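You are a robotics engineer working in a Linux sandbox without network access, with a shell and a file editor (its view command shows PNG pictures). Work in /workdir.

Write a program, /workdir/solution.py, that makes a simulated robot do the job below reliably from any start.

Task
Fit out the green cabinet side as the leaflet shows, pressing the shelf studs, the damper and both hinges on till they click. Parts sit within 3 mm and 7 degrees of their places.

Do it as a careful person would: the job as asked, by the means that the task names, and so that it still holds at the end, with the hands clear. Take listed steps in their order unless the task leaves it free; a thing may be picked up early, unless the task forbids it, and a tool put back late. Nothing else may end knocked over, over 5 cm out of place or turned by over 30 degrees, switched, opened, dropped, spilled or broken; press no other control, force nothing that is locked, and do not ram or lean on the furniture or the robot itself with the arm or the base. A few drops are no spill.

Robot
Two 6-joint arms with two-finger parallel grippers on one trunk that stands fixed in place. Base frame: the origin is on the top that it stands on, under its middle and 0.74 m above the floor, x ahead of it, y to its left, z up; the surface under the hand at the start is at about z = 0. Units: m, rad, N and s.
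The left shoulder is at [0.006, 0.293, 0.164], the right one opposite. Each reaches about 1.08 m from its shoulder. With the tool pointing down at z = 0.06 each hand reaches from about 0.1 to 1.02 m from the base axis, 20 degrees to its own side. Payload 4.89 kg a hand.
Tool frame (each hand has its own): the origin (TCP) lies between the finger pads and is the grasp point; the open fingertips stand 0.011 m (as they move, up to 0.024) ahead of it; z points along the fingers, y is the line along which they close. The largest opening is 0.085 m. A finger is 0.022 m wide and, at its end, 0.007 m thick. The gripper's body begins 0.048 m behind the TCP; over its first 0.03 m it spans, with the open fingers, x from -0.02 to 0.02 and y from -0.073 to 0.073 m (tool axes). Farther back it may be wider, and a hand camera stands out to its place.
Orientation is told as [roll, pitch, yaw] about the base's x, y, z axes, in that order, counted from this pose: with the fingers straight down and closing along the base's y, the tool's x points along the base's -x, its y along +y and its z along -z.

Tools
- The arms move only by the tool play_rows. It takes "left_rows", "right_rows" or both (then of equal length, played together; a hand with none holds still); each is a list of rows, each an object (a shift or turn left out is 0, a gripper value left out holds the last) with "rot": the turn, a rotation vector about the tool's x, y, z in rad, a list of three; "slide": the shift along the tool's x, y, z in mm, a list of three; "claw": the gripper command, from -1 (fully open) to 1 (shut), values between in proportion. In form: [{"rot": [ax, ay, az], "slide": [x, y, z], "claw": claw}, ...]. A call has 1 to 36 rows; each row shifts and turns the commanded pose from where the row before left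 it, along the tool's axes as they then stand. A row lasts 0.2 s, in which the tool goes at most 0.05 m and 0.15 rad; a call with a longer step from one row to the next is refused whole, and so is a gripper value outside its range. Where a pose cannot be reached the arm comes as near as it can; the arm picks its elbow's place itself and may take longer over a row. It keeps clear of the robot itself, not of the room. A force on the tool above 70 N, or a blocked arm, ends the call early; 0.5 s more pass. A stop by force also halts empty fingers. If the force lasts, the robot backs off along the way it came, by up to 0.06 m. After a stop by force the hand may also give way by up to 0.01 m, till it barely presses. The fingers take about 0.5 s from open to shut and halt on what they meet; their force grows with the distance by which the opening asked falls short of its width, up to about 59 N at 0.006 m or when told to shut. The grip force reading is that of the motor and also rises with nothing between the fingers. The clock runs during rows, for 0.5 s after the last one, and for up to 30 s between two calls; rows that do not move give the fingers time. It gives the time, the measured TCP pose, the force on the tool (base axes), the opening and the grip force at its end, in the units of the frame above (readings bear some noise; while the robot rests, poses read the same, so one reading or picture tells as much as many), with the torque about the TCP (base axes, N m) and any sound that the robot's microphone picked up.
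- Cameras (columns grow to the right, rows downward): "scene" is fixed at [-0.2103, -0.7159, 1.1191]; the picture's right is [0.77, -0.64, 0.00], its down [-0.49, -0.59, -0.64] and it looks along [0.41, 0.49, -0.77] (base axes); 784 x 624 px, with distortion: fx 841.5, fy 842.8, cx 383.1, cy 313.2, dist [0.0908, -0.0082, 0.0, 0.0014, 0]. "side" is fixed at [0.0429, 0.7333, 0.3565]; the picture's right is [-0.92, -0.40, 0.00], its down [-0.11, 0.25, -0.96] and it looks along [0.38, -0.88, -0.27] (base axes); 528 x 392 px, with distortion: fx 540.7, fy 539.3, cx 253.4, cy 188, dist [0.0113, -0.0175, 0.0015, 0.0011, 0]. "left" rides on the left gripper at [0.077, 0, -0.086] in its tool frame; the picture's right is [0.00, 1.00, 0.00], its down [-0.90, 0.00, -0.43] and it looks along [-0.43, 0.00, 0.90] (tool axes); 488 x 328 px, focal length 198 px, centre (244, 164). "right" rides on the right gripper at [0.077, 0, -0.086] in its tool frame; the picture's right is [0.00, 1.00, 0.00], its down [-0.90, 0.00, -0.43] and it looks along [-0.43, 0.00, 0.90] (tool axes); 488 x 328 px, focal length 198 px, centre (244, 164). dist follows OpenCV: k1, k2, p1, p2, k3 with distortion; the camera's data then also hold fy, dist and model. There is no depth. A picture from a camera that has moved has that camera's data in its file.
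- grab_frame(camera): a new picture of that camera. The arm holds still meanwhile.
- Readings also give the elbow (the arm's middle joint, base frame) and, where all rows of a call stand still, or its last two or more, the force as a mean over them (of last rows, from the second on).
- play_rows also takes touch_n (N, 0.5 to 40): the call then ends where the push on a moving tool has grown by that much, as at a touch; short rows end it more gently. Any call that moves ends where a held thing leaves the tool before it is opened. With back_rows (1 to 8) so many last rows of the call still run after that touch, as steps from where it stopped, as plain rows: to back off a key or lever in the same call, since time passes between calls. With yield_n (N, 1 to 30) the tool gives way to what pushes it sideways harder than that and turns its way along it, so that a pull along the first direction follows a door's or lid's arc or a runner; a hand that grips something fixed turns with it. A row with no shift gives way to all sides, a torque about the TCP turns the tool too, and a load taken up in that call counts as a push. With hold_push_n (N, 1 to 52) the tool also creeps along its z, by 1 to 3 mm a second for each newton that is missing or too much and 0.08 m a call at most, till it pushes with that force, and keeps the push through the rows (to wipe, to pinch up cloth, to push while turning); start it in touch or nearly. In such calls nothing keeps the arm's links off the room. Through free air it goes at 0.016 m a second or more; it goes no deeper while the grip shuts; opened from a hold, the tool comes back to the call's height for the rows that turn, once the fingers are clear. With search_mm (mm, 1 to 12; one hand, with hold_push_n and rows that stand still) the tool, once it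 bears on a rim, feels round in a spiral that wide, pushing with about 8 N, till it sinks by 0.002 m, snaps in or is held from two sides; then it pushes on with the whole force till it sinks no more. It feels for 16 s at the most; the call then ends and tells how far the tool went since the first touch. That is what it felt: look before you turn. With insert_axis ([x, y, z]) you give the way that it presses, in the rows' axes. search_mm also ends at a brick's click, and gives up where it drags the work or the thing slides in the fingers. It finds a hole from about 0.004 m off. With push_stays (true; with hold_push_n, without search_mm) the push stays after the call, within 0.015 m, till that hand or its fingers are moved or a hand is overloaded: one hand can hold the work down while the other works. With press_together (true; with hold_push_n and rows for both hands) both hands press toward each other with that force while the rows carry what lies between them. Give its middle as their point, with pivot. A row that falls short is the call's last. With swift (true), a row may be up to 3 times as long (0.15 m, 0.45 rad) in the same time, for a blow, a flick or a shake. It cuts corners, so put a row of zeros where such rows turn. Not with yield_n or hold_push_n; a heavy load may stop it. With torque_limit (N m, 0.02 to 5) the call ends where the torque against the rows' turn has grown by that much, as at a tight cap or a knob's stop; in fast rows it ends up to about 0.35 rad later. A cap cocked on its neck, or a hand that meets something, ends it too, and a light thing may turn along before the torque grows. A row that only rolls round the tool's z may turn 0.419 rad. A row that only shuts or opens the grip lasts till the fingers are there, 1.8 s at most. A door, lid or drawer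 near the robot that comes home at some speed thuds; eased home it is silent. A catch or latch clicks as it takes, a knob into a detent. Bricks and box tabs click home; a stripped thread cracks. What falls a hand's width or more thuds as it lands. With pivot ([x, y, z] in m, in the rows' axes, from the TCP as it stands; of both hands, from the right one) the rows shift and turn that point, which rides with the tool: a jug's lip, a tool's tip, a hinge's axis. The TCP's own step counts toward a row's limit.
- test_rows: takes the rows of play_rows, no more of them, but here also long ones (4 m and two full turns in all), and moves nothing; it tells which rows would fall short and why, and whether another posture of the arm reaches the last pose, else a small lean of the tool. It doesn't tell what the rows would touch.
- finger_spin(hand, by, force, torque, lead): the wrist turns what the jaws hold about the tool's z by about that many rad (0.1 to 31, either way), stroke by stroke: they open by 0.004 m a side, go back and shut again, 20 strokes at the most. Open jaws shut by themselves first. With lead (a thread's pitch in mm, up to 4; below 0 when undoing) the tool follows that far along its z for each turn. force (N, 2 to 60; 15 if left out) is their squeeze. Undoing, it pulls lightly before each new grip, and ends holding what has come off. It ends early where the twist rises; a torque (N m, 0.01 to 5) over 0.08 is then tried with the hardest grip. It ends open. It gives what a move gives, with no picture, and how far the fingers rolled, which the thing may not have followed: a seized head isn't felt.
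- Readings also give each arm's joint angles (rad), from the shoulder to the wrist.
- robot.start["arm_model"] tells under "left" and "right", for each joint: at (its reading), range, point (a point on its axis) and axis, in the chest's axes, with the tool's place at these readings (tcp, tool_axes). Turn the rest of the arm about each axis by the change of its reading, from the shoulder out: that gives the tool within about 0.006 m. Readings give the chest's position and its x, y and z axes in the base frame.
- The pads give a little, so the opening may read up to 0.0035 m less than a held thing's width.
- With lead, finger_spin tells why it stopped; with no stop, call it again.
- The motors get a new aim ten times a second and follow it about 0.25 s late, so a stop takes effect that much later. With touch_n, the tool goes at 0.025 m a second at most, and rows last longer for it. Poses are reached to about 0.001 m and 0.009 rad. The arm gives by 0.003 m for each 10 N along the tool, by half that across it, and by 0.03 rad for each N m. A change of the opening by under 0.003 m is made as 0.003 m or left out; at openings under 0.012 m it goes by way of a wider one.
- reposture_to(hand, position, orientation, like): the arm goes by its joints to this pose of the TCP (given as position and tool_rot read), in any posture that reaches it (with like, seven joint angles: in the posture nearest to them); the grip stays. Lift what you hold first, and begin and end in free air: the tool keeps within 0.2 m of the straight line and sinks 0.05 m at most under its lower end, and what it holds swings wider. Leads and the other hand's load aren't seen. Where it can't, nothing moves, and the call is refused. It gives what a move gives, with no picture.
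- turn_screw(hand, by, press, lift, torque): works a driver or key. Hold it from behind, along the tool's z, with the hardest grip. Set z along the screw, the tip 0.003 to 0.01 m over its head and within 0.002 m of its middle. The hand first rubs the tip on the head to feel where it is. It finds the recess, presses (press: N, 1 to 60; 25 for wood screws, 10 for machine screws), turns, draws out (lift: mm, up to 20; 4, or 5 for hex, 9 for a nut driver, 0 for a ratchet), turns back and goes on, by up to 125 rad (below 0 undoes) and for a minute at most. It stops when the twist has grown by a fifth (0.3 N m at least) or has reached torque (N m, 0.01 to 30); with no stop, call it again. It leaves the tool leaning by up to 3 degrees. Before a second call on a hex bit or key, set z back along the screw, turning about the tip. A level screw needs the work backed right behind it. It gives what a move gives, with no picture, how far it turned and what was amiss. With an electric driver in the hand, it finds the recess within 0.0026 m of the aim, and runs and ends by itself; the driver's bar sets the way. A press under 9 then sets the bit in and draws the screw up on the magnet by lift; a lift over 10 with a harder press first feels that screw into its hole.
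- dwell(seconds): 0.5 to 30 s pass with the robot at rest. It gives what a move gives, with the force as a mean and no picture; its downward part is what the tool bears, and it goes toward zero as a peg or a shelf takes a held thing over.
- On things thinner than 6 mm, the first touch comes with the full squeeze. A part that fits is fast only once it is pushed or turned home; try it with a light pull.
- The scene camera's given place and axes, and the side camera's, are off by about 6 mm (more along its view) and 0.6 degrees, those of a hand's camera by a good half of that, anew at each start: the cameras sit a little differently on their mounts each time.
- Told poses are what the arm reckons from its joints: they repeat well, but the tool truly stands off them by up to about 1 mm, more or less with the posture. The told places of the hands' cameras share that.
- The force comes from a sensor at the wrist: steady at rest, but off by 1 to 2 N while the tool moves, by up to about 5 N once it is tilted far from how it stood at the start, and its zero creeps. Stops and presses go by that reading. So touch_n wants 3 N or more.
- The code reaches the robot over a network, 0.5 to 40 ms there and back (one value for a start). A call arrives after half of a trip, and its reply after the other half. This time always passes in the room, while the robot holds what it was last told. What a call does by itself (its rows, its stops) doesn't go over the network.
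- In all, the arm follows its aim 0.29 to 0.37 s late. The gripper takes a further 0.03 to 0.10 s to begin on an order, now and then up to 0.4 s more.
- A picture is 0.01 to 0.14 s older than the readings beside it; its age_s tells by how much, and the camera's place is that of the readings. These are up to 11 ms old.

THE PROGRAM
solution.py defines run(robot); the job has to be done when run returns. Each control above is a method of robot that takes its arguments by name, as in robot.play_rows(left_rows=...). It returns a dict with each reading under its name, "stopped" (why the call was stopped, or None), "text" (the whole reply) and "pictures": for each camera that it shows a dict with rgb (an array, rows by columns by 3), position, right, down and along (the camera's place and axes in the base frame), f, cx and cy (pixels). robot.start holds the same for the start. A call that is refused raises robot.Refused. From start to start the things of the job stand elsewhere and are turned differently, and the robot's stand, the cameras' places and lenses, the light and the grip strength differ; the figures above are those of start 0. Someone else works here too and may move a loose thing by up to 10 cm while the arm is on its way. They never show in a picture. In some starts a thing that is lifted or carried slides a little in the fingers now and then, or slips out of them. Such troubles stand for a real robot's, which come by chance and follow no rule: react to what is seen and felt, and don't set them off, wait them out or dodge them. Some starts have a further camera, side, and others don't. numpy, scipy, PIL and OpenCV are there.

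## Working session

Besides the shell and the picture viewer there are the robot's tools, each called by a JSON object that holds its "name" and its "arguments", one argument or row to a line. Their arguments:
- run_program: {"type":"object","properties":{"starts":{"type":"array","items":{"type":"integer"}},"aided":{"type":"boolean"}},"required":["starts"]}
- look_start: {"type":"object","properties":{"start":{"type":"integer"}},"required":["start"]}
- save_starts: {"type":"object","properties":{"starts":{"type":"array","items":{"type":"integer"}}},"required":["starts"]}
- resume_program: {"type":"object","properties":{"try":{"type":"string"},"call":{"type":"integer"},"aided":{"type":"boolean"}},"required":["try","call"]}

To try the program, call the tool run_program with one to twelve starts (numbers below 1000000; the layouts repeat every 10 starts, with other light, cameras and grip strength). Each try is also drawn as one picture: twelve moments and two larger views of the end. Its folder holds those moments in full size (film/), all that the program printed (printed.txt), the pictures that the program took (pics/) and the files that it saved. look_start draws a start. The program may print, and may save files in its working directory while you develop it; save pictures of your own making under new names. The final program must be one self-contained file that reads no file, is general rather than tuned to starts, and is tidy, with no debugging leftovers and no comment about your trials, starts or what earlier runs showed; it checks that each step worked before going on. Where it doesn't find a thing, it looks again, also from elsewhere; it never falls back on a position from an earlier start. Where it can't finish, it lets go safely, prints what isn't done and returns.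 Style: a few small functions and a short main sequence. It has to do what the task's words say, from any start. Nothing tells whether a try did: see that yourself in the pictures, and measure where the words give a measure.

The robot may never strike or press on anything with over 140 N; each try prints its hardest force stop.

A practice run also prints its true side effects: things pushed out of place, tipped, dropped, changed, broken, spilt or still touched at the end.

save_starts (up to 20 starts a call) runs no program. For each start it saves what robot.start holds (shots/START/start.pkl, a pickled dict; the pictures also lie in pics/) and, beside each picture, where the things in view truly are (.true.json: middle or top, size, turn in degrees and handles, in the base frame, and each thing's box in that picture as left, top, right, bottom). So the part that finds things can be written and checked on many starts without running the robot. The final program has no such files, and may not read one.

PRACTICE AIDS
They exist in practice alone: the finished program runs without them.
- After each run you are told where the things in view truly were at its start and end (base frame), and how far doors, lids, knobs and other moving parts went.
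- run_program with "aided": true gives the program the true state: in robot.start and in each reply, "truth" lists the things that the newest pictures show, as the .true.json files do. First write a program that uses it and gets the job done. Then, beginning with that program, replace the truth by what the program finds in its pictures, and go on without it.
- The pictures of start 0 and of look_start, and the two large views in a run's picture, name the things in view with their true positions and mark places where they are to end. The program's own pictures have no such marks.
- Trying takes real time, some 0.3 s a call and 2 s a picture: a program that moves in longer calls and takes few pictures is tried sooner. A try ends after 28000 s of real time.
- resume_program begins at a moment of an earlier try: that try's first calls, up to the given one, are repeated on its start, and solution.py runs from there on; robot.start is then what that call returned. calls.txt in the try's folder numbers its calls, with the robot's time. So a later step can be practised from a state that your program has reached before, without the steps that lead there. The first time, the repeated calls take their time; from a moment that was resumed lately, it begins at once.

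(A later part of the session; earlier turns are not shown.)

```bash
WRIST_OFFSET = 133.0    # of the hand from the plane of its arm
CARRY = 100.0           # height of the TCP at which a held part clears the others


class Arm:
    def __init__(self, robot, side):
        self.robot, self.side, self.sign = robot, side, 1 if side == 'left' else -1
        self.reply = robot.start
        self.foot = 1000 * np.array(robot.start['arm_model'][side]['point'][0][:2])
        self.correction = np.eye(4)     # of the camera's seat
        self.panel = None               # the panel's pose as this arm reckons it
        self.hold = None                # how it holds a part, while it does
        self.clicked = False

    def read(self, name):
        return np.array(self.reply[f'{self.side}_{name}'], float)

    @property
    def tool(self):
        return pose(*1000 * self.read('position'), *self.read('tool_rot')[::-1]) @ DOWN

    @property
    def opening(self):
        return 1000 * float(self.read('gripper_width'))

    @property
    def swung_back(self):
        return self.sign * self.polar(self.tool)[1] > 2.3

    def look(self):
        picture = self.robot.grab_frame(camera=self.side)['pictures'][self.side]
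        return View(picture, self.correction, finger_shape(self.opening).at(self.tool))

    def play(self, rows, **options):
        """Play rows; tells whether they ran to their end."""
        try:
            self.reply = self.robot.play_rows(**{f'{self.side}_rows': rows}, **options)
        except self.robot.Refused as refusal:
            raise Trouble(f'a move was refused: {refusal}')
        self.clicked |= 'snap' in str(self.reply.get('heard'))
        if self.hold and self.opening < self.hold.width - 3.5:
            self.hold = None
            raise Trouble('it slipped out of the fingers')
        return not self.reply['stopped']

    def rows_along(self, path):
        steps = [inv(a) @ b for a, b in zip([self.tool] + path, path)]
        return [{'slide': step[:3, 3].tolist(), 'rot': turn_of(step).tolist()} for step in steps]

    def line(self, goal, step):
        start = self.tool
        shift, turn = goal[:3, 3] - start[:3, 3], turn_of(inv(start) @ goal)
        count = int(max(norm(shift) / step, norm(turn) / 0.14)) + 1
        return [pose(*shift * t) @ start @ twist(np.r_[0, 0, 0, turn * t])
                for t in np.arange(1, count + 1) / count]

    def polar(self, T):
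        """A tool pose as distance from the arm's foot, heading of the arm, height, wrist turn, lean."""
        x, y = T[:2, 3] - self.foot
        distance = max(np.hypot(x, y), WRIST_OFFSET)
        heading = np.arctan2(y, x) + self.sign * np.arcsin(WRIST_OFFSET / distance)
        return np.r_[distance, heading, T[2, 3], wrap(yaw_of(upright(T)) - heading), lean_of(T)]

    def unpolar(self, v):
        bearing = v[1] - self.sign * np.arcsin(WRIST_OFFSET / v[0])
        x, y = self.foot + v[0] * np.array([np.cos(bearing), np.sin(bearing)])
        return twist(np.r_[x, y, v[2], v[4:]]) @ pose(yaw=v[3] + v[1]) @ DOWN

    def arc(self, start, goal):
        """A path round the arm's foot that keeps the wrist in its range and stays short of the leaflet."""
        a, b, count, pace = self.polar(start), self.polar(goal), 1, 28 if self.hold else 48
        while True:
            path = [self.unpolar(v) for v in np.linspace(a, b, count + 1)]
            for T, limit in zip(path, np.linspace(start[0, 3], goal[0, 3], count + 1)):
                T[0, 3] = min(T[0, 3], max(limit, self.foot[0] + 320))
            steps = [inv(p) @ q for p, q in zip(path, path[1:])]
            excess = max(max(norm(step[:3, 3]) / pace, norm(turn_of(step)) / 0.145) for step in steps)
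            if excess <= 1:
                return path[1:]
            count = int(count * excess) + 1

    def follow(self, path, opening=None):
        rows = self.rows_along(path) + [{}]
        if opening is not None:
            rows[0]['claw'] = 1 - opening / 42.5
        for first in range(0, len(rows), 36):
            if not self.play(rows[first:first + 36]):
                raise Trouble(f"the {self.side} arm was {self.reply['stopped']}")
        if norm((self.tool - path[-1])[:3, 3]) > 25:
            raise Trouble(f'the {self.side} arm fell short')

    def move(self, goal, opening=None):
        self.follow(self.line(goal, 12), opening)

    def swing(self, *goals, opening=None):
        self.follow(sum(map(self.arc, (self.tool,) + goals, goals), []), opening)

    def settle(self, goal, within):
        """Go to a pose and take out what the joints' play leaves over."""
        for _ in range(5):
            step = inv(self.tool) @ goal
            miss, turn = (goal - self.tool)[:3, 3], turn_of(step)
            askew = norm(turn) > 0.009
            if norm(miss * [1, 1, 0.4]) < within and not askew:
                return
            gain = 1 if norm(miss) > 1.5 else 0.7
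            self.move(self.tool @ twist(np.r_[gain * step[:3, 3], turn * askew]))

    def feel(self, goal):
        """Creep toward a pose; tells whether something was touched on the way."""
        path = self.line(goal, max(3, norm((goal - self.tool)[:3, 3]) / 34))
        return not self.play(self.rows_along(path), touch_n=7)

    def push(self, force, **options):
        """Push straight down, giving way sideways unless other options are given."""
        if norm(lean_of(self.tool)) > 0.05:
            options['insert_axis'] = (-self.tool[2, :3]).tolist()
        if 'search_mm' not in options:
            options['yield_n'] = 1
        self.play([{}] * 6, hold_push_n=force, **options)

    def ease_off(self):
        self.play([{'slide': (15 * self.tool[2, :3]).tolist()}] * 3)

    def grip(self, where, hold):
        """Close the fingers on a part that stands at a pose."""
        self.settle(where @ hold.tool @ pose(z=-18), 0.8)
        if self.feel(where @ hold.tool) and apart(self.tool, where @ hold.tool) > 4:
            raise Trouble('something was in the way of the fingers')
        self.play([{'claw': 1}])
        if abs(self.opening - hold.width) > 3:
            self.release()
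            raise Trouble('the fingers missed it')
        x, _, z = (inv(where @ hold.tool) @ self.tool)[:3, 3]
        self.hold = Hold(hold.tool @ pose(x, 0, z), hold.width)

    def release(self):
        self.hold = None
        self.play([{'claw': max(-1, 1 - (self.opening + SLACK + 2) / 42.5)}])

    def room(self, T, other):
        """How much room this arm has with its tool at T, from itself, the other arm's foot and the trunk."""
        distance, heading, height, turn = self.polar(T @ pose(z=-242))[:4]
        shoulder = self.foot + 138 * self.sign * np.array([np.sin(heading), -np.cos(heading)])
        hand = apply(T, [(85, 0, -90), (-55, 0, -105), (0, 45, -50), (0, -45, -50)])
        posts = np.array([self.foot, other.foot, shoulder, (0, 0)])
        stretch = np.hypot(np.sqrt(distance ** 2 - WRIST_OFFSET ** 2) - 100, height - 164)
        return min(distance - 225, 805 - stretch, 200 * (3.05 - abs(turn)), hand[:, 2].min() - 35,
                   norm(hand[:, None, :2] - posts, axis=2).min() - 95)

    def park(self, behind=False):
        """Stand aside, or swing right back to let the other arm work near this one's foot."""
        aside, between, back = (self.unpolar(np.r_[distance, self.sign * heading, 300, np.zeros(4)])
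                                for distance, heading in ((340, 1.0), (340, 2.6), (500, 2.8)))
        if apart(self.tool, back if behind else aside) < 30:
            return
        if self.swung_back:
            self.swing(*[back] if behind else [between, aside])
        else:
            self.swing(at_least(self.tool, 130), aside, *[between, back] * behind)

    def travel(self, *goals, opening=None):
        """Go to a pose over the things on the table."""
        if self.swung_back:
            self.park()
        over = [at_least(T, CARRY) for T in (self.tool, goals[0]) if T[2, 3] < CARRY - 5]
        self.swing(*over, *goals, opening=opening)


E
cat > dev/p6_job.py <<'E'
# ---------------------------------------------------------------- the bench

@dataclass
class Part:
    kind: Kind
    board: str
    seat: np.ndarray
    place: np.ndarray
    state: str = 'waiting'          # then 'loose', 'set' and 'done'
    last_seen: np.ndarray = None    # where to look first while it is loose

    def __str__(self):
        return f'the {self.kind.name} from the {self.board} board'


class Bench:
    """The two arms and what is known of the things before them."""

    def __init__(self, robot):
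        self.arms = {side: Arm(robot, side) for side in ('left', 'right')}
        self.parts = [Part(kind, side, pose(*seat), pose(*place)) for kind, side, seat, place in LEAFLET]
        self.boards = {}
        self.busy = self.arms['left']
        self.failed_grasps = []

    def other(self, arm):
        return self.arms['right' if arm.side == 'left' else 'left']

    def stock(self, side, without=None):
        return sum((part.kind.shape.at(part.seat) for part in self.parts
                    if part.board == side and part.state == 'waiting' and part is not without), Shape())

    def slabs(self):
        return sum((BOARDS[side].at(T) for side, T in self.boards.items()), PANEL.at(self.busy.panel))

    def scene(self, without):
        """All that is known to stand on the table, but for one part."""
        things = [self.stock(side, without).at(T) for side, T in self.boards.items()]
        things += [RIDGE.at(self.boards[part.board] @ part.seat) for part in self.parts if part.kind is HINGE]
        things += [part.kind.shape.at(self.busy.panel @ part.place) for part in self.parts if part.state == 'done']
        return sum(things, TABLE + self.slabs())

    def strain(self, arm, tool):
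        """How awkward a tool pose is for an arm."""
        room = min(arm.room(T, self.other(arm)) for T in (tool, at_least(tool, CARRY)))
        across = arm.sign * (tool - arm.panel)[1, 3] < 0
        return 10 * max(0, 20 - room) + 50 * across + 10 * abs(yaw_of(upright(tool)))

    def go(self, arm, *goals, opening=None):
        """Move an arm, after taking the other one out of its way."""
        other, goal = self.other(arm), goals[-1]
        if norm(goal[:2, 3] - other.foot) < 400 and goal[1, 3] * other.sign > 130:
            other.park(behind=True)
        elif not other.swung_back:
            other.park()
        self.busy = arm
        arm.travel(*goals, opening=opening)


# ---------------------------------------------------------------- looking

def find_panel(bench, arm):
    for x, y, yaw in ((400, -50, 0), (330, -50, 0), (380, 80, 0), (380, -180, 0), (400, 0, 1.2)):
        bench.go(arm, pose(x, y, 230, yaw, 0.25) @ DOWN, opening=85)
        panel = match_holes(arm.look())
        if panel is not None:
            return panel
    raise Trouble('the cabinet side was not found')


def calibrate(bench, arm, panel):
    views = []
    for stand in ((-50, 0, 150), (-95, 0, 130, 1.2), (-85, 60 * arm.sign, 100), (-95, 0, 130, -1.2),
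                  (-70, 60 * arm.sign, 130, 0, 0, -0.4 * arm.sign), (-60, 0, 110, 0, 0.4)):
        bench.go(arm, panel @ pose(z=-PANEL_TOP) @ pose(*stand) @ DOWN, opening=85)
        views.append(arm.look())
    arm.correction, arm.panel = solve_mount(views, panel)
    note('cal', arm.side, arm.correction, arm.panel)


def find_board(bench, side):
    arm = bench.arms[side]
    beside = apply(arm.panel, (-120, 305 * arm.sign, 0))[:2]
    for centre in beside + [(0, 0), (0, 100), (0, -100), (50, 0)]:
        bench.go(arm, pose(*centre + (100, 0), 280, 1.5 * arm.sign, 0.1) @ DOWN, opening=85)
        found = match_board(arm.look(), BOARDS[side], bench.stock(side), centre)
        note('board', side, found.pose, found.score)
        if found.score > 0.45:
            bench.boards[side] = found.pose
            return
    raise Trouble(f'the {side} board was not found')


def survey(bench):
    for arm in bench.arms.values():
        arm.move(at_least(arm.tool, 330))
    panel = find_panel(bench, bench.arms['left'])
    for side, arm in bench.arms.items():
        calibrate(bench, arm, panel)
        find_board(bench, side)


def look_over(bench, centre, height, offsets):
    """Pictures of a spot from several sides, by the hand that gets there best."""
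    options = [(arm, [pose(min(x, FARTHEST), y, height, yaw) @ DOWN for x, y, _ in apply(pose(*centre, 0, yaw), offsets)])
               for arm in bench.arms.values() for yaw in (0, 1, -1, 2, -2)]
    arm, stands = min(options, key=lambda option: max(bench.strain(option[0], T) for T in option[1]))
    views = []
    for stand in stands:
        bench.go(arm, stand, opening=85)
        views.append(arm.look())
    return views


def search(bench, part):
    """The pose of a loose part: look where it was last, then all over the table."""
    spots = apply(bench.busy.panel, grid((-60, -260), (-300, -100, 100, 300), [0]))[:, :2]
    for centre in [part.last_seen] + sorted(spots, key=lambda spot: norm(spot - part.last_seen)):
        views = look_over(bench, centre, 165, [(0, -40, 0), (0, 40, 0)])
        for guess in loose_guesses(part.kind, centre, views, bench.slabs(), bench.scene(part)):
            note('guess', guess.pose, guess.score, guess.evidence)
            if guess.score > 0.42:
                middle = apply(guess.pose, part.kind.shape.middle)[:2]
                views = look_over(bench, middle, CARRY, [(5, -50, 0), (40, 0, 0), (5, 50, 0)])
                found = match_loose(part.kind, guess.pose, views, bench.slabs(), bench.scene(part))
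                note('found', found.pose, found.score, found.evidence)
                if found.score > 0.47:
                    return found.pose
    raise Trouble('it was not found')


def check_seat(bench, arm, part, guess):
    """The pose of a waiting part, from close by; finds its board anew if that has been moved."""
    view, before = arm.look(), bench.boards[part.board]
    board = fit(BOARDS[part.board] + bench.stock(part.board), before, [view], FLAT, reaches=(6, 4, 2, 1.2, 0.8))
    cover = (BOARDS[part.board] + bench.stock(part.board, part)).at(board.pose)
    found = fit(part.kind.shape, board.pose @ inv(before) @ guess, [view],
                [0.5, 0.5, 0, 0, 0, 0.02 * (not part.kind.round)], cover, (1.5, 1, 0.8))
    note('seat', inv(before) @ board.pose, board.score, inv(board.pose @ inv(before) @ guess) @ found.pose, found.score)
    if board.score > 0.42 and found.score > 0.33:
        bench.boards[part.board] = board.pose
        return found.pose
    find_board(bench, part.board)
    if apart(before, bench.boards[part.board]) < 4:
        part.state = 'loose'
    raise Trouble('it has been moved')


def check_pose(arm, kind, guess, cover):
    """The pose of a part that is just ahead of the fingers."""
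    found = fit(kind.shape, guess, [arm.look()], [0.5, 0.5, 0.5, 0.005, 0.005, 0.005], cover)
    note('check', inv(guess) @ found.pose, found.score)
    if found.score < 0.35:
        raise Trouble('it has moved')
    return found.pose


def check_hold(arm, kind, tolerance):
    """See whether the part has slid in the fingers, and reckon with it if so."""
    guess = arm.tool @ inv(arm.hold.tool)
    found = match_held(arm.look(), kind, guess, arm.tool)
    note('held', inv(guess) @ found.pose, found.score, apart(guess, found.pose), arm.hold.tool)
    if found.score > 0.35 and apart(guess, found.pose) > tolerance:
        arm.hold = Hold(inv(found.pose) @ arm.tool, arm.hold.width)


# ---------------------------------------------------------------- handling

def ways_to_hold(kind):
    """Each hold with its rank, and with each spin that a round part allows."""
    spins = np.arange(0, 2 * np.pi, np.pi / 12) if kind.round else [0]
    return [(rank // 2, pose(yaw=spin), hold) for rank, hold in enumerate(kind.holds) for spin in spins
            if not (kind.round and rank % 2 and hold.from_above)]


def crowding(hold, tool, others):
    return 30 * max(0, 4.5 - finger_shape(hold.width + SLACK).at(tool).gap(others))


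def choose_grasp(bench, part, where):
    scene, options = bench.scene(part), []
    for rank, spin, hold in ways_to_hold(part.kind):
        tool = where @ spin @ hold.tool
        lean = norm(lean_of(tool))
        if lean < 1.2:
            cost = (8 * rank + 200 * lean ** 2 + 50 * (not hold.from_above) + crowding(hold, tool @ pose(z=-2.5), scene)
                    + 150 * sum(apart(tool, failed) < 5 for failed in bench.failed_grasps))
            options += [(cost + bench.strain(arm, tool), arm, where @ spin, hold) for arm in bench.arms.values()]
    if not options:
        raise Trouble('it lies so that it cannot be gripped')
    note('grasp', *[(o[0], o[1].side, o[3].tool) for o in [min(options, key=lambda option: option[0])]])
    return min(options, key=lambda option: option[0])[1:]


def pick(bench, part):
    waiting = part.state == 'waiting'
    where = bench.boards[part.board] @ part.seat if waiting else search(bench, part)
    arm, where, hold = choose_grasp(bench, part, where)
    part.last_seen = where[:2, 3]
    bench.go(arm, where @ hold.tool @ pose(z=-35), opening=50 if waiting else hold.width + 20)
    where = check_seat(bench, arm, part, where) if waiting else check_pose(arm, part.kind, where, bench.slabs())
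    arm.move(where @ hold.tool @ pose(z=-18), hold.width + SLACK)
    part.state = 'loose'
    bench.failed_grasps.append(where @ hold.tool)
    arm.grip(where, hold)
    bench.failed_grasps.clear()
    arm.move(at_least(arm.tool, CARRY))
    return arm


def hand_over(bench, giver, kind):
    """Pass a part that was taken from below or from the side to the other hand, which takes it from above."""
    taker, options = bench.other(giver), []
    meeting = pose(350, -100, 280, np.radians(35 - 90 * giver.sign)) @ pose(pitch=-np.pi / 2)
    fingers = finger_shape(giver.opening)
    for offer in (meeting @ pose(z=19, yaw=quarter * np.pi / 2) @ DOWN for quarter in range(4)):
        for rank, spin, hold in ways_to_hold(kind):
            tool = offer @ inv(giver.hold.tool) @ spin @ hold.tool
            if hold.from_above:
                cost = (8 * rank + 1000 * min(tool[2, 2], tool[:3, 2] @ offer[:3, 2]) + crowding(hold, tool, fingers.at(offer))
                        + 40 * tool[:3, 0] @ -offer[:3, 2] + 5 * giver.polar(offer)[3] ** 2 + 5 * taker.polar(tool)[3] ** 2)
                options.append((cost, offer, spin, hold))
    _, offer, spin, hold = min(options, key=lambda option: option[0])
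    note('hand over', _, giver.side, giver.polar(offer)[3], hold.tool)
    bench.go(giver, upright(offer @ pose(z=-200)), offer @ pose(z=-70), offer)
    check_hold(giver, kind, 2.5)
    where = giver.tool @ inv(giver.hold.tool) @ spin
    near = where @ hold.tool @ pose(z=-35)
    taker.travel(upright(pose(*200 * offer[:3, 2]) @ near), near @ pose(z=-45), near, opening=50)
    where = check_pose(taker, kind, where, fingers.at(giver.tool))
    taker.move(where @ hold.tool @ pose(z=-18), hold.width + SLACK)
    taker.grip(where, hold)
    giver.release()
    part_hands(bench)
    return taker


def part_hands(bench):
    """Draw back any hand that is held level, and point it down again."""
    level = [arm for arm in bench.arms.values() if norm(lean_of(arm.tool)) > 1.2]
    for arm in sorted(level, key=lambda arm: arm.hold is not None):
        arm.move(arm.tool @ pose(z=-70))
    for arm in level:
        arm.swing(upright(arm.tool @ pose(z=-130)))


def work_in(arm, kind, home):
    """Lower the held part into its holes; tells whether it went in."""
    def height():
        return (arm.tool - home)[2, 3]

    arm.settle(raised(home, kind.depth + 6), 0.45)
    arm.feel(raised(arm.tool, -kind.depth - 7))
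    note('touch', arm.tool - home)
    arm.push(10)
    if height() > kind.depth - 1:
        arm.push(12, search_mm=5)
        note('searched', arm.tool - home, arm.reply['stopped'])
    for force in (17, 24):
        if 1.7 * kind.clicks + 0.5 < height() < kind.depth - 1:
            arm.push(force)
    note('pushed', arm.tool - home, arm.read('wrist_force'))
    return height() < kind.depth - 3


def insert(bench, arm, part):
    place = arm.panel @ part.place
    bench.go(arm, at_least(place @ arm.hold.tool, CARRY))
    arm.clicked = False
    for tolerance in (2.5, 0, 0):
        check_hold(arm, part.kind, tolerance)
        if work_in(arm, part.kind, place @ arm.hold.tool):
            arm.release()
            part.state = 'set'
            return arm.ease_off()
        arm.ease_off()
    raise Trouble('it would not go into its holes')


def press(arm, part):
    """Press a part home with the shut fingertips, harder step by step."""
    kind = part.kind
    home = min((arm.panel @ part.place @ pose(z=kind.top + fingertip(0), yaw=turn) @ DOWN for turn in (0, np.pi)),
               key=lambda T: apart(T, arm.tool))
    arm.move(raised(home, 22), 0)
    arm.settle(raised(home, 12), 0.8)
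    if not arm.feel(raised(arm.tool, -18)):
        part.state = 'loose'
        raise Trouble('it was not under the fingertips')
    for force in (16, 25, 34, 43, 50, 52):
        arm.push(force)
        height = (arm.tool - home)[2, 3]
        note('press', force, arm.tool - home, arm.read('wrist_force'), arm.reply['stopped'])
        if arm.clicked if kind.clicks else height < 0.2:
            break
    arm.ease_off()
    if height > 2.5:
        part.state = 'loose'
    if height > 2 or kind.clicks and not arm.clicked:
        raise Trouble('it did not go home')


def check_place(arm, part):
    place = arm.panel @ part.place
    arm.move(at_least(upright(arm.tool), 90), 60)
    found = fit(part.kind.shape, place, [arm.look()], [1, 1, 1, 0.03, 0.03, 0.03 * (not part.kind.round)],
                PANEL.at(arm.panel))
    note('seated', inv(place) @ found.pose, found.score)
    if found.score < 0.4 or apart(place, found.pose) > 3.5:
        part.state = 'loose'
        raise Trouble('it does not sit in its place')


def mount(bench, part):
    note('=====', str(part), part.state)
    if part.state != 'set':
        arm = pick(bench, part)
        if not arm.hold.from_above:
            arm = hand_over(bench, arm, part.kind)
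        insert(bench, arm, part)
    if part.kind is not PLATE and not bench.busy.clicked:
        press(bench.busy, part)
    check_place(bench.busy, part)
    part.state = 'done'


def let_go(bench):
    """Set down what is held and lift the hands off the work."""
    part_hands(bench)
    for arm in bench.arms.values():
        if arm.hold:
            if arm.tool[2, 3] > CARRY + 20:
                bench.go(arm, arm.panel @ pose(-50, 0, CARRY) @ DOWN)
            arm.feel(raised(arm.tool, 20 - arm.tool[2, 3]))
            arm.release()
        arm.move(at_least(arm.tool, CARRY))


def persist(bench, tries, step, *arguments):
    """Do a step; after a mishap, let go and begin it anew. Tells whether it worked."""
    for _ in range(tries):
        try:
            step(bench, *arguments)
            return True
        except Trouble as trouble:
            print(step.__name__, *arguments, '-', trouble)
            note('TROUBLE', trouble)
            if step is not let_go:
                persist(bench, 2, let_go)
    return False


def stand_clear(bench):
    bench.busy.park()
    bench.other(bench.busy).park()


def run(robot):
    bench = Bench(robot)
    if persist(bench, 3, survey):
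        for part in bench.parts:
            if not persist(bench, 7, mount, part):
                break
    persist(bench, 2, stand_clear)
    missing = [str(part) for part in bench.parts if part.state != 'done']
    print('Not mounted: ' + ', '.join(missing) if missing else 'All parts are mounted.')
E
python3 - <<'E'
p='/workdir/dev/p6_job.py'; s=open(p).read()
s=s.replace("    last_seen: np.ndarray = None    # where to look first while it is loose\n","").replace("'waiting'          #","'waiting'      #")
s=s.replace("    part.last_seen = where[:2, 3]\n","")
s=s.replace('''look where it was last, then all over the table."""
''','''look under the hand that had it, then all over the table."""
    here = bench.busy.tool[:2, 3]
''').replace("[part.last_seen] + sorted(spots, key=lambda spot: norm(spot - part.last_seen))","[here] + sorted(spots, key=lambda spot: norm(spot - here))")
open(p,'w').write(s)
p='/workdir/dev/tail.py'; s=open(p).read()
s=s.replace("    if a[0] == 'TROUBLE': print(_STATE['n'], *map(_fmt, a))\n","")
open(p,'w').write(s)
E
cat > dev/build.sh <<'E'
#!/bin/bash
# build.sh [dev|final|HARNESS.py]: dev = with logging; final = notes stripped, no tail
cd /workdir/dev; cat p1_geom.py p2_kit.py p3_see.py p4_find.py p5_arm.py p6_job.py > full.py
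grep -vE '^\s*note\(' full.py > final.py
case "$1" in final) cp final.py ../solution.py;; *.py) cat full.py tail.py $1 > ../solution.py;; *) cat full.py tail.py > ../solution.py;; esac
python3 -c "import sys; sys.path.insert(0,'..'); import solution" && wc -l final.py
E
dev/build.sh
cat > dev/t4.py <<'E'
from lv import *
import time
KN={k.name:k for k in (DOWEL,STUD,DAMPER,PLATE,HINGE)}
B=[];H={}
for d in sorted(glob.glob('/workdir/runs/008*')+glob.glob('/workdir/runs/01[12]*')):
    n=-1
    for k in looks(d.split('/')[-1]):
        for nt in k['notes']:
            if nt[0]=='board' and k['call']<40:
                side=nt[1]; stock=sum((kk.shape.at(pose(*seat)) for kk,s,seat,_ in LEAFLET if s==side),Shape()); t0=time.time()
                m=match_board(k['make'](),BOARDS[side],stock,apply(k['panel'],(-120,305 if side=='left' else -305,0))[:2]); B.append((apart(m.pose,nt[2]),m.score,time.time()-t0))
            if nt[0]=='=====': kind=KN[nt[1]]
            if nt[0]=='in hand' and nt[1]=='over':
                g=k['tool']@nt[4]; m=match_held(k['make'](),kind,g,k['tool']); a=apart(g,m.pose); H.setdefault(kind.name,[]).append((a,m.score))
                if a>2.5: print(d[-7:],k['call'],kind.name,(inv(g)@m.pose)[:3,3].round(1),np.degrees(turn_of(inv(g)@m.pose)).round(1),'%.2f'%m.score)
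print('boards',len(B),np.max(B,0),np.min(B,0))
for k,v in H.items(): print(k,np.percentile(v,[0,50,90],axis=0).T.round(2).tolist())
E
cat > dev/t3.py <<'E'
from t2 import *
def slabs_of(S):
    n=S[0]['notes'][0]; return PANEL.at(S[0]['panel'])+BOARDS['left'].at(n[4])+BOARDS['right'].at(n[5])
n=0
for j,(r,kind,S,C,centre,scene,t) in enumerate(cases()):
    c=1000*np.array(t['centre'])
    if abs(c[:2]-centre).max()>160: continue
    G=loose_guesses(kind,centre,[k['make']() for k in S],slabs_of(S),scene); E=[norm(err(kind,g.pose,t)[0])<20 for g in G]; n+=1
    if not E[0]: print(r,kind.name,t['tilt'],E,[(round(g.score,2),round(g.evidence),g.pose[:3,3].round()) for g in G])
    if any(E) and len(C)==3:
        m=match_loose(kind,G[E.index(True)].pose,[k['make']() for k in C],slabs_of(S),scene); e=err(kind,m.pose,t)
        if norm(e[0])>2.2 or abs(e[1])>4 or m.score<.58 or abs(e[2])>4 and t['tilt']!=90: print('  fine',r,kind.name,t['tilt'],'%.2f'%m.score,e[0].round(1),'t%.0f y%.0f'%e[1:])
print(n,'cases')
E
sed -i 's/board_shape(side)/BOARDS[side]/; /\.rests=/d' dev/t2.py
cd dev; export OMP_NUM_THREADS=1 OPENBLAS_NUM_THREADS=1; python3 t4.py > t4.out 2>&1 & cd /workdir/dev; python3 t3.py 2>&1 | sed 's/np.float64//g; s/array//g'; wait; cat t4.out
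```

```text
1026 final.py
46 dowel 90 [np.False_, np.False_, np.False_] [((0.49), 12, ([ 407., -229.,   16.])), ((0.57), 11, ([ 403., -229.,    3.])), ((0.57), 11, ([ 403., -229.,    3.]))]
46 shelf stud 90 [np.False_, np.False_, np.False_] [((0.43), 4, ([ 278., -107.,   14.])), ((0.41), 3, ([ 278., -108.,   14.])), ((0.24), -3, ([ 511., -176.,   20.]))]
  fine 47 damper 0 0.57 [-0.4  0.6 -0.8] t1 y-0
  fine 47 hinge plate 163 0.57 [-0.6  0.4  0.5] t2 y0
  fine 49 dowel 0 0.77 [-1.  2. -1.] t2 y0
49 dowel 90 [np.False_, np.False_, np.False_] [((0.58), 32, ([ 298., -254.,    7.])), ((0.58), 32, ([ 287., -254.,    7.])), ((0.53), 17, ([ 325., -259.,   22.]))]
  fine 49 shelf stud 0 0.85 [ 0.4  0.2 -0.5] t6 y-0
49 shelf stud 90 [np.False_, np.False_, np.False_] [((0.28), -1, ([470., -75.,  16.])), ((0.28), -1, ([470., -75.,  16.])), ((0.26), -2, ([470., -74.,  18.]))]
43 cases
_start1 44 dowel [ 1.6  0.7 -5.5] [-0.  -5.7  0. ] 0.72
_start1 73 dowel [-0.3 -0.1  2. ] [-0.  -2.8  0. ] 0.56
_start1 126 shelf stud [ 0.9  0.3 -0.4] [-0.  -5.7  0. ] 0.69
_start1 242 hinge [ 2.8  1.  -1.7] [ -0.  -21.2   0. ] 0.74
_start5 125 shelf stud [ 1.4  0.6 -0.9] [ 0.  -2.8 -0. ] 0.63
_start5 172 hinge plate [ 2.8  0.6 -2.8] [-0. -1. -0.] 0.64
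start10 100 shelf stud [ 1.5  0.2 -2.3] [-0.  -2.9  0. ] 0.79
start10 149 damper [ 2.5  0.1 -3.6] [ 0.  -2.8 -0.1] 0.66
_start2 128 shelf stud [ 1.4  0.3 -1.8] [ 0.  -2.8 -0. ] 0.80
_start2 179 hinge plate [ 2.6  0.3 -2.4] [-0.  -0.4 -0. ] 0.67
_start3 77 dowel [ 1.4  0.1 -1.5] [-0.  -5.7  0. ] 0.65
_start3 106 shelf stud [ 1.5  0.3 -1.7] [-0.  -2.9  0. ] 0.78
_start3 133 shelf stud [ 1.4  0.6 -1.9] [-0.  -2.9  0. ] 0.86
_start4 176 hinge plate [ 1.9  0.4 -2. ] [0.  0.4 0.1] 0.66
_start6 125 shelf stud [-0.6 -0.2  2.2] [-0.  -2.9  0. ] 0.42
_start7 45 dowel [-0.3  0.1  3.6] [-0.  -2.9  0. ] 0.58
_start7 71 dowel [ 1.7  0.4 -1.5] [ 0.  -2.8 -0. ] 0.72
_start7 121 shelf stud [-0.1  0.1  1.3] [-0.  -5.7  0. ] 0.57
_start8 45 dowel [-1.8 -0.3  2.8] [0.  2.9 0. ] 0.54
_start8 71 dowel [ 2.4  0.2 -3.8] [-0.  -5.7  0. ] 0.72
_start8 104 shelf stud [ 1.5  0.1 -2. ] [-0.  -2.9  0. ] 0.69
_start8 130 shelf stud [-0.6  0.   2.2] [ 0.  -2.9 -0. ] 0.60
_start8 180 hinge plate [1.4 0.1 0. ] [-0.  -3.9  0.1] 0.72
_start8 203 hinge plate [ 1.8  0.7 -0.5] [-0.  -3.6  0. ] 0.69
_start9 45 dowel [ 0.3 -0.6 -9.3] [-0.   2.9 -0. ] 0.52
_start9 123 shelf stud [ 1.9 -0.7 -1.8] [ 0.  -5.7 -0. ] 0.85
start20 46 dowel [ 1.7 -0.2 -1.7] [ 0.  -2.8 -0. ] 0.84
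start20 73 dowel [ 1.7 -0.3 -1.8] [-0.  -2.9  0. ] 0.77
start20 108 shelf stud [ 1.5  0.  -1.2] [ 0.  -2.9 -0. ] 0.79
start20 134 shelf stud [ 1.4  0.3 -2.4] [-0.  -2.9  0. ] 0.83
start21 74 dowel [-0.2  0.9  2. ] [-0.  -2.9  0. ] 0.81
start21 126 shelf stud [-0.5  0.   2. ] [ 0.  -2.9 -0. ] 0.63
start22 124 shelf stud [ 1.5  0.5 -1.1] [-0.  -2.9  0. ] 0.77
start22 172 hinge plate [ 1.9  0.8 -1.5] [ 0.  -0.2  0.1] 0.72
start23 75 dowel [ 1.7  0.2 -1.1] [ 0.  -2.8 -0. ] 0.67
start23 126 shelf stud [-0.6  0.1  2.4] [ 0.  -2.9 -0. ] 0.59
start23 151 damper [ 1.5 -0.  -1.9] [ 0.  -1.5 -0. ] 0.60
start23 179 hinge plate [ 1.9  0.7 -0.9] [-0.  -2.2 -0.1] 0.69
start24 103 shelf stud [ 0.9 -0.  -0.3] [ 0.  -5.7 -0. ] 0.71
start25 128 shelf stud [ 1.9 -0.7 -0.6] [ 0.  -5.7 -0. ] 0.82
start25 180 hinge plate [ 2.2 -0.9 -1.2] [-0.   0.6 -0. ] 0.61
start26 45 dowel [ 1.7 -0.4 -1.4] [ 0.  -2.8 -0. ] 0.75
start26 100 shelf stud [ 1.5  0.3 -2.1] [ 0.  -2.9 -0. ] 0.74
start27 104 shelf stud [ 1.5 -0.7 -1.2] [ 0.  -2.9 -0. ] 0.81
start27 131 shelf stud [ 1.5 -0.8 -0.7] [ 0.  -2.9 -0. ] 0.76
start28 127 shelf stud [ 1.5 -0.1 -0.9] [-0.  -2.9  0. ] 0.70
start29 125 shelf stud [ 1.5 -0.8 -1.4] [ 0.  -2.9 -0. ] 0.74
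start31 45 dowel [ 1.7 -0.4 -0.5] [ 0.  -2.8 -0. ] 0.69
start31 72 dowel [ 1.  -0.2 -2.3] [-0. -0. -0.] 0.62
start31 99 shelf stud [ 1.9 -0.1 -1.1] [-0.  -5.7  0. ] 0.77
start31 150 damper [ 4.6  0.1 -5.2] [ 0. -4. -0.] 0.62
start31 242 hinge [ 2.7 -0.4  7.2] [  0.  -23.8  -0.1] 0.76
start35 128 shelf stud [ 1.9  0.  -1.7] [ 0.  -5.7 -0. ] 0.66
boards 44 [0.06243817 0.85836957 5.83467913] [1.78154521e-03 5.80406443e-01 4.44895315e+00]
dowel [[0.18, 2.05, 3.95], [0.49, 0.7, 0.79]]
shelf stud [[1.88, 2.58, 3.73], [0.42, 0.74, 0.83]]
damper [[0.17, 0.75, 2.52], [0.58, 0.64, 0.68]]
hinge plate [[0.81, 1.74, 2.77], [0.61, 0.7, 0.74]]
hinge [[0.35, 0.65, 1.64], [0.64, 0.68, 0.74]]
```

```bash
cd /workdir; ls; ls dev runs; wc -l dev/*.py; cat dev/build.sh
```

```text
dev
pics
runs
shots
solution.py
start0
view
dev:
build.sh
cal0.py
calls.py
d_left0.npy
d_right0.npy
final.py
full.py
full_v2.py
g.pkl
ih.py
lib0.py
lv.py
m1.py
m2.py
m3.py
m4.py
m5.py
m6.py
m7.py
p1_geom.py
p2_kit.py
p3_see.py
p4_find.py
p5_arm.py
p6_job.py
path.py
sheet.py
t1.py
t2.py
t3.py
t4.out
t4.py
tail.py
tr.py
v0.py
x1.py
x2.py

runs:
002_start1
003_start0
004_start0
005_start0
006_start11
007_start0
008_start1
008_start5
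009_start1
010_start1
011_start10
011_start2
011_start3
011_start4
011_start6
011_start7
011_start8
011_start9
012_start20
012_start21
012_start22
012_start23
012_start24
012_start25
012_start26
012_start27
012_start28
012_start29
012_start31
012_start35
013_start40
013_start42
013_start43
013_start44
013_start46
013_start47
013_start48
013_start49
014_start9
    39 dev/cal0.py
    13 dev/calls.py
  1026 dev/final.py
  1042 dev/full.py
   738 dev/full_v2.py
    13 dev/ih.py
    38 dev/lib0.py
    33 dev/lv.py
     9 dev/m1.py
     7 dev/m2.py
    19 dev/m3.py
    16 dev/m4.py
    51 dev/m5.py
    19 dev/m6.py
    11 dev/m7.py
   150 dev/p1_geom.py
    94 dev/p2_kit.py
   137 dev/p3_see.py
   125 dev/p4_find.py
   171 dev/p5_arm.py
   365 dev/p6_job.py
    17 dev/path.py
    11 dev/sheet.py
    12 dev/t1.py
    31 dev/t2.py
    13 dev/t3.py
    17 dev/t4.py
    41 dev/tail.py
    12 dev/tr.py
    45 dev/v0.py
    20 dev/x1.py
    41 dev/x2.py
  4376 total
#!/bin/bash
# build.sh [dev|final|HARNESS.py]: dev = with logging; final = notes stripped, no tail
cd /workdir/dev; cat p1_geom.py p2_kit.py p3_see.py p4_find.py p5_arm.py p6_job.py > full.py
grep -vE '^\s*note\(' full.py > final.py
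case "$1" in final) cp final.py ../solution.py;; *.py) cat full.py tail.py $1 > ../solution.py;; *) cat full.py tail.py > ../solution.py;; esac
python3 -c "import sys; sys.path.insert(0,'..'); import solution" && wc -l final.py
```

```bash
cd /workdir; cat dev/p1_geom.py dev/p2_kit.py
```

```text
"""Fit out the green cabinet side: dowels, shelf studs, damper, hinge plates, hinges.

The hand cameras are calibrated on the panel's holes. Boards and parts are found by fitting
their edges to the pictures. Lengths are in mm and angles in rad; poses are 4 x 4 matrices.
"""
from dataclasses import dataclass

import cv2
import numpy as np
from numpy.linalg import inv, norm
from scipy.optimize import least_squares
from scipy.spatial.transform import Rotation


# ---------------------------------------------------------------- geometry

def pose(x=0.0, y=0.0, z=0.0, yaw=0.0, pitch=0.0, roll=0.0):
    T = np.eye(4)
    T[:3, :3] = Rotation.from_euler('xyz', [roll, pitch, yaw]).as_matrix()
    T[:3, 3] = x, y, z
    return T


def twist(v):
    """The pose made of a shift v[:3] and a rotation vector v[3:]."""
    T = np.eye(4)
    T[:3, :3] = Rotation.from_rotvec(v[3:6]).as_matrix()
    T[:3, 3] = v[:3]
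    return T


def apply(T, points):
    return np.asarray(points, float) @ T[:3, :3].T + T[:3, 3]


def turn_of(T):
    return Rotation.from_matrix(T[:3, :3]).as_rotvec()


def yaw_of(T):
    """The heading of a pose, told by its y axis."""
    return np.arctan2(-T[0, 1], T[1, 1])


def lean_of(tool):
    """The rotation vector that tips a tool from straight down to where it points."""
    axis = np.cross([0, 0, -1], tool[:3, 2])
    return axis / (norm(axis) + 1e-12) * np.arctan2(norm(axis), -tool[2, 2])


def upright(tool):
    return twist(np.r_[tool[:3, 3], -lean_of(tool)]) @ twist(np.r_[0, 0, 0, turn_of(tool)])


def wrap(angle):
    return (angle + np.pi) % (2 * np.pi) - np.pi


def raised(T, dz):
    return pose(z=dz) @ T


def at_least(T, z):
    return raised(T, max(0, z - T[2, 3]))


def apart(A, B):
    """About how far the points of a small thing move between two poses."""
    return norm((A - B)[:3] * [25, 25, 25, 1])


def grid(*ranges):
    return np.array(np.meshgrid(*ranges), float).reshape(len(ranges), -1).T


DOWN = pose(pitch=np.pi)


class Shape:
    """Convex solids, each a set of planes, and samples along their edges.

    A sample holds a point, the edge's direction and the normals of the two faces that meet there.
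    """

    def __init__(self, solids=(), edges=np.zeros((0, 4, 3))):
        self.solids, self.edges = list(solids), edges

    def __add__(self, other):
        return Shape(self.solids + other.solids, np.concatenate([self.edges, other.edges]))

    def at(self, T):
        edges = self.edges @ T[:3, :3].T
        edges[:, 0] += T[:3, 3]
        return Shape([planes @ inv(T) for planes in self.solids], edges)

    @property
    def points(self):
        return self.edges[:, 0]

    @property
    def middle(self):
        return (self.points.min(0) + self.points.max(0)) / 2

    def distance(self, points):
        """About how far the nearest of these points lies outside."""
        return min((points @ planes[:, :3].T + planes[:, 3]).max(-1).min() for planes in self.solids)

    def gap(self, other):
        return min(self.distance(other.points), other.distance(self.points))

    def hides(self, points, eye):
        hidden = np.zeros(len(points), bool)
        for planes in self.solids:
            height = points @ planes[:, :3].T + planes[:, 3] + 0.05
            rate = (eye - points) @ planes[:, :3].T + 1e-9
            cut = -height / rate
            hidden |= np.where(rate < 0, cut, 0).max(1) < np.where(rate > 0, cut, 1).min(1)
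        return hidden


def prism(outline, low, high, spacing=2.0):
    """An upright solid over a convex, counter-clockwise outline."""
    up = np.array([0.0, 0.0, 1.0])
    corners = np.c_[outline, np.zeros(len(outline))]
    sides = np.roll(corners, -1, 0) - corners
    normals = np.cross(sides, up) / norm(sides, axis=1)[:, None]
    edges = []
    for corner, side, normal, before in zip(corners, sides, normals, np.roll(normals, 1, 0)):
        for z, run, other in ((low, side, -up), (high, side, up), (low, (high - low) * up, before)):
            count = max(1, round(norm(run) / spacing))
            edges += [(corner + z * up + run * (i + 0.5) / count, run / norm(run), normal, other)
                      for i in range(count)]
    walls = np.c_[normals, -(normals * corners).sum(1)]
    return Shape([np.vstack([walls, [0, 0, 1, -high], [0, 0, -1, low]])], np.array(edges))


def box(x0, x1, y0, y1, low, high, spacing=2.0):
    return prism([(x0, y0), (x1, y0), (x1, y1), (x0, y1)], low, high, spacing)


def rod(x, y, radius, low, high):
    angles = np.linspace(0, 2 * np.pi, 32 if radius > 10 else 16, endpoint=False)
    return prism(np.c_[x + radius * np.cos(angles), y + radius * np.sin(angles)], low, high)


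def rim(shape, facing=1):
    """Only the edges round a shape's upper or lower face: a screw head, a hollow."""
    return Shape([], shape.edges[shape.edges[:, 3, 2] * facing > 0.5])


# ---------------------------------------------------------------- the kit

class Trouble(Exception):
    """A step did not work."""


def fingertip(opening):
    """How far the fingertips stand ahead of the TCP."""
    return 23.7 - 12.7 * (opening / 85) ** 3


FINGER = box(-11, 11, 0, 7.5, -38, 0, 4) + box(-8, 8, 7, 15, -40, -6, 6) + box(-19, 19, 1, 34, -90, -38, 12)
SLACK = 9.0     # by which the fingers open wider than a part


def finger_shape(opening):
    one = FINGER.at(pose(0, opening / 2, fingertip(opening)))
    return one + one.at(pose(yaw=np.pi))


@dataclass
class Hold:
    """A way to hold a part: the tool's pose in the part's frame, and the width between the fingers."""
    tool: np.ndarray
    width: float

    @property
    def from_above(self):
        return self.tool[2, 2] < -0.7


def holds(width, xs, y, zs, roll=0, pitch=0):
    """Holds with the fingertips at these points, the hand either way round; angles in degrees."""
    return [Hold(pose(x, y, z, 0, *np.radians([pitch, roll])) @ pose(z=fingertip(width), yaw=turn) @ DOWN, width)
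            for z in zs for x in xs for turn in (0, np.pi)]


@dataclass
class Kind:
    """A fitting. Its frame lies on the face it is mounted on, x toward the cabinet's back."""
    name: str
    shape: Shape
    holds: list       # the best first
    rests: tuple      # rolls at which it can lie, in degrees
    top: float        # height of the face that is pressed
    depth: float      # from first touch to home
    round: bool = False
    clicks: bool = False


DOWEL = Kind('dowel', rod(0, 0, 3.8, -11.7, 22.7),
             holds(8, [0], 0, [8.3]) + holds(8, [-2.8], 0, [-11], pitch=90),
             rests=(0, 90), top=23, depth=12, round=True)
STUD = Kind('shelf stud', rod(0, 0, 5.85, 0, 13.5) + rod(0, 0, 2.2, -8.7, 0),
            holds(12, [0], 0, [3.3, 7.5]) + holds(12, [-3.5], 0, [-6.5], pitch=90) + holds(12, [0], 0, [4.5], 180),
            rests=(0, 90, 180), top=14, depth=9, round=True, clicks=True)
PLUNGER = (rod(-9.6, 0, 3, -43.6, -27.7) + rod(-9.6, 0, 4.7, -48.6, -43.6)).at(pose(pitch=np.pi / 2))
DAMPER = Kind('damper',
              box(-27.7, 23.7, -7.6, 7.6, 0, 16.6) + PLUNGER + rod(-12, 0, 3.4, -10, 0) + rod(12, 0, 2.4, -10, 0),
              holds(16, [0, 12, -15], 0, [3.8, 8]) + holds(17, [-29], 4, [8.3], 90)
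              + holds(17, [-29], -4, [8.3], -90) + holds(16, [-25], 0, [12], 180),
              rests=(0, 90, 180, 270), top=17, depth=10, clicks=True)
PLATE = Kind('hinge plate',
             box(-29.7, 31.4, -6.6, 6.6, 0, 14) + box(-8.7, 8.7, -26.5, 26.5, 0, 3.2)
             + rod(0, 16, 3.4, -10, 0) + rod(0, -16, 3.4, -10, 0) + rod(24, 0, 2.4, -10, 0)
             + rim(rod(22, 0, 3.5, 0, 14.2) + rod(0, 18, 3.5, 0, 3.5) + rod(0, -18, 3.5, 0, 3.5)),
             holds(14, [0, 8, -8, 21, -21], 0, [5.3, 8.5]) + holds(14, [24, -24], 0, [11, 7], 180),
             rests=(0, 180), top=14, depth=10)
EAR = prism([(-68.8, 15), (-55.3, 15), (-59.8, 28.5), (-66.6, 31.7), (-72.6, 29)], -0.75, 0.75)
HINGE = Kind('hinge',
             box(-33.8, 35.8, -9.8, 9.8, 4.6, 21.2) + box(-52.4, -33.8, -6.2, 6.2, 6.6, 14)
             + rod(-62.3, 0, 17.4, -6, 6.3) + EAR.at(pose(z=5.3)) + EAR.at(pose(z=5.3, roll=np.pi))
             + rim(rod(-10, 0, 4.1, 20, 21.5) + rod(20, 0, 4.1, 20, 21.5))
             + rim(box(-31, 33, -7.2, 7.2, 4.5, 14), -1),
             holds(20, [-17, 0, 20], 0, [7.3, 12]) + holds(20, [20, -22], 0, [17, 12], 180),
             rests=(0, 180), top=21, depth=9.5, clicks=True)

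PANEL_TOP, BOARD_TOP = 18.0, 16.0
TABLE = box(-2000, 2000, -2000, 2000, -100, 0, 4000)
PANEL = (box(-156, 34, -169.5, 169.5, -PANEL_TOP, 0, 4)
         + box(-96, -26, 166, 194, -PANEL_TOP, 4, 4) + box(-96, -26, -194, -166, -PANEL_TOP, 4, 4))
HOLES = np.array([(x, y, 0.0) for x, y in (
    (0, 148), (0, -148), (0, 52), (-112, 52), (-128, -30), (-104, -30),
    (-120, 121), (-120, 89), (-96, 105), (-120, -121), (-120, -89), (-96, -105))])
BOARDS = {'left': box(-75, 75, -82, 82, 0, BOARD_TOP, 5), 'right': box(-106, 106, -82, 82, 0, BOARD_TOP, 5)}
RIDGE = box(-26, 30, -6, 6, -6, 14, 4)      # on which a hinge waits
# In the leaflet's order: kind, its board, its seat on that board, its place on the panel.
LEAFLET = [(DOWEL, 'left', (43, -50, 16), (0, 148)), (DOWEL, 'right', (12, 50, 16), (0, -148)),
           (STUD, 'right', (12, 8, 16), (0, 52)), (STUD, 'left', (43, -8, 16), (-112, 52)),
           (DAMPER, 'right', (72, 30, 16), (-116, -30)),
           (PLATE, 'right', (-64, 34, 16), (-120, -105)), (PLATE, 'left', (-33, -34, 16), (-120, 105)),
           (HINGE, 'left', (19, 46, 22), (-120, 105)), (HINGE, 'right', (-12, -46, 22), (-120, -105))]
```

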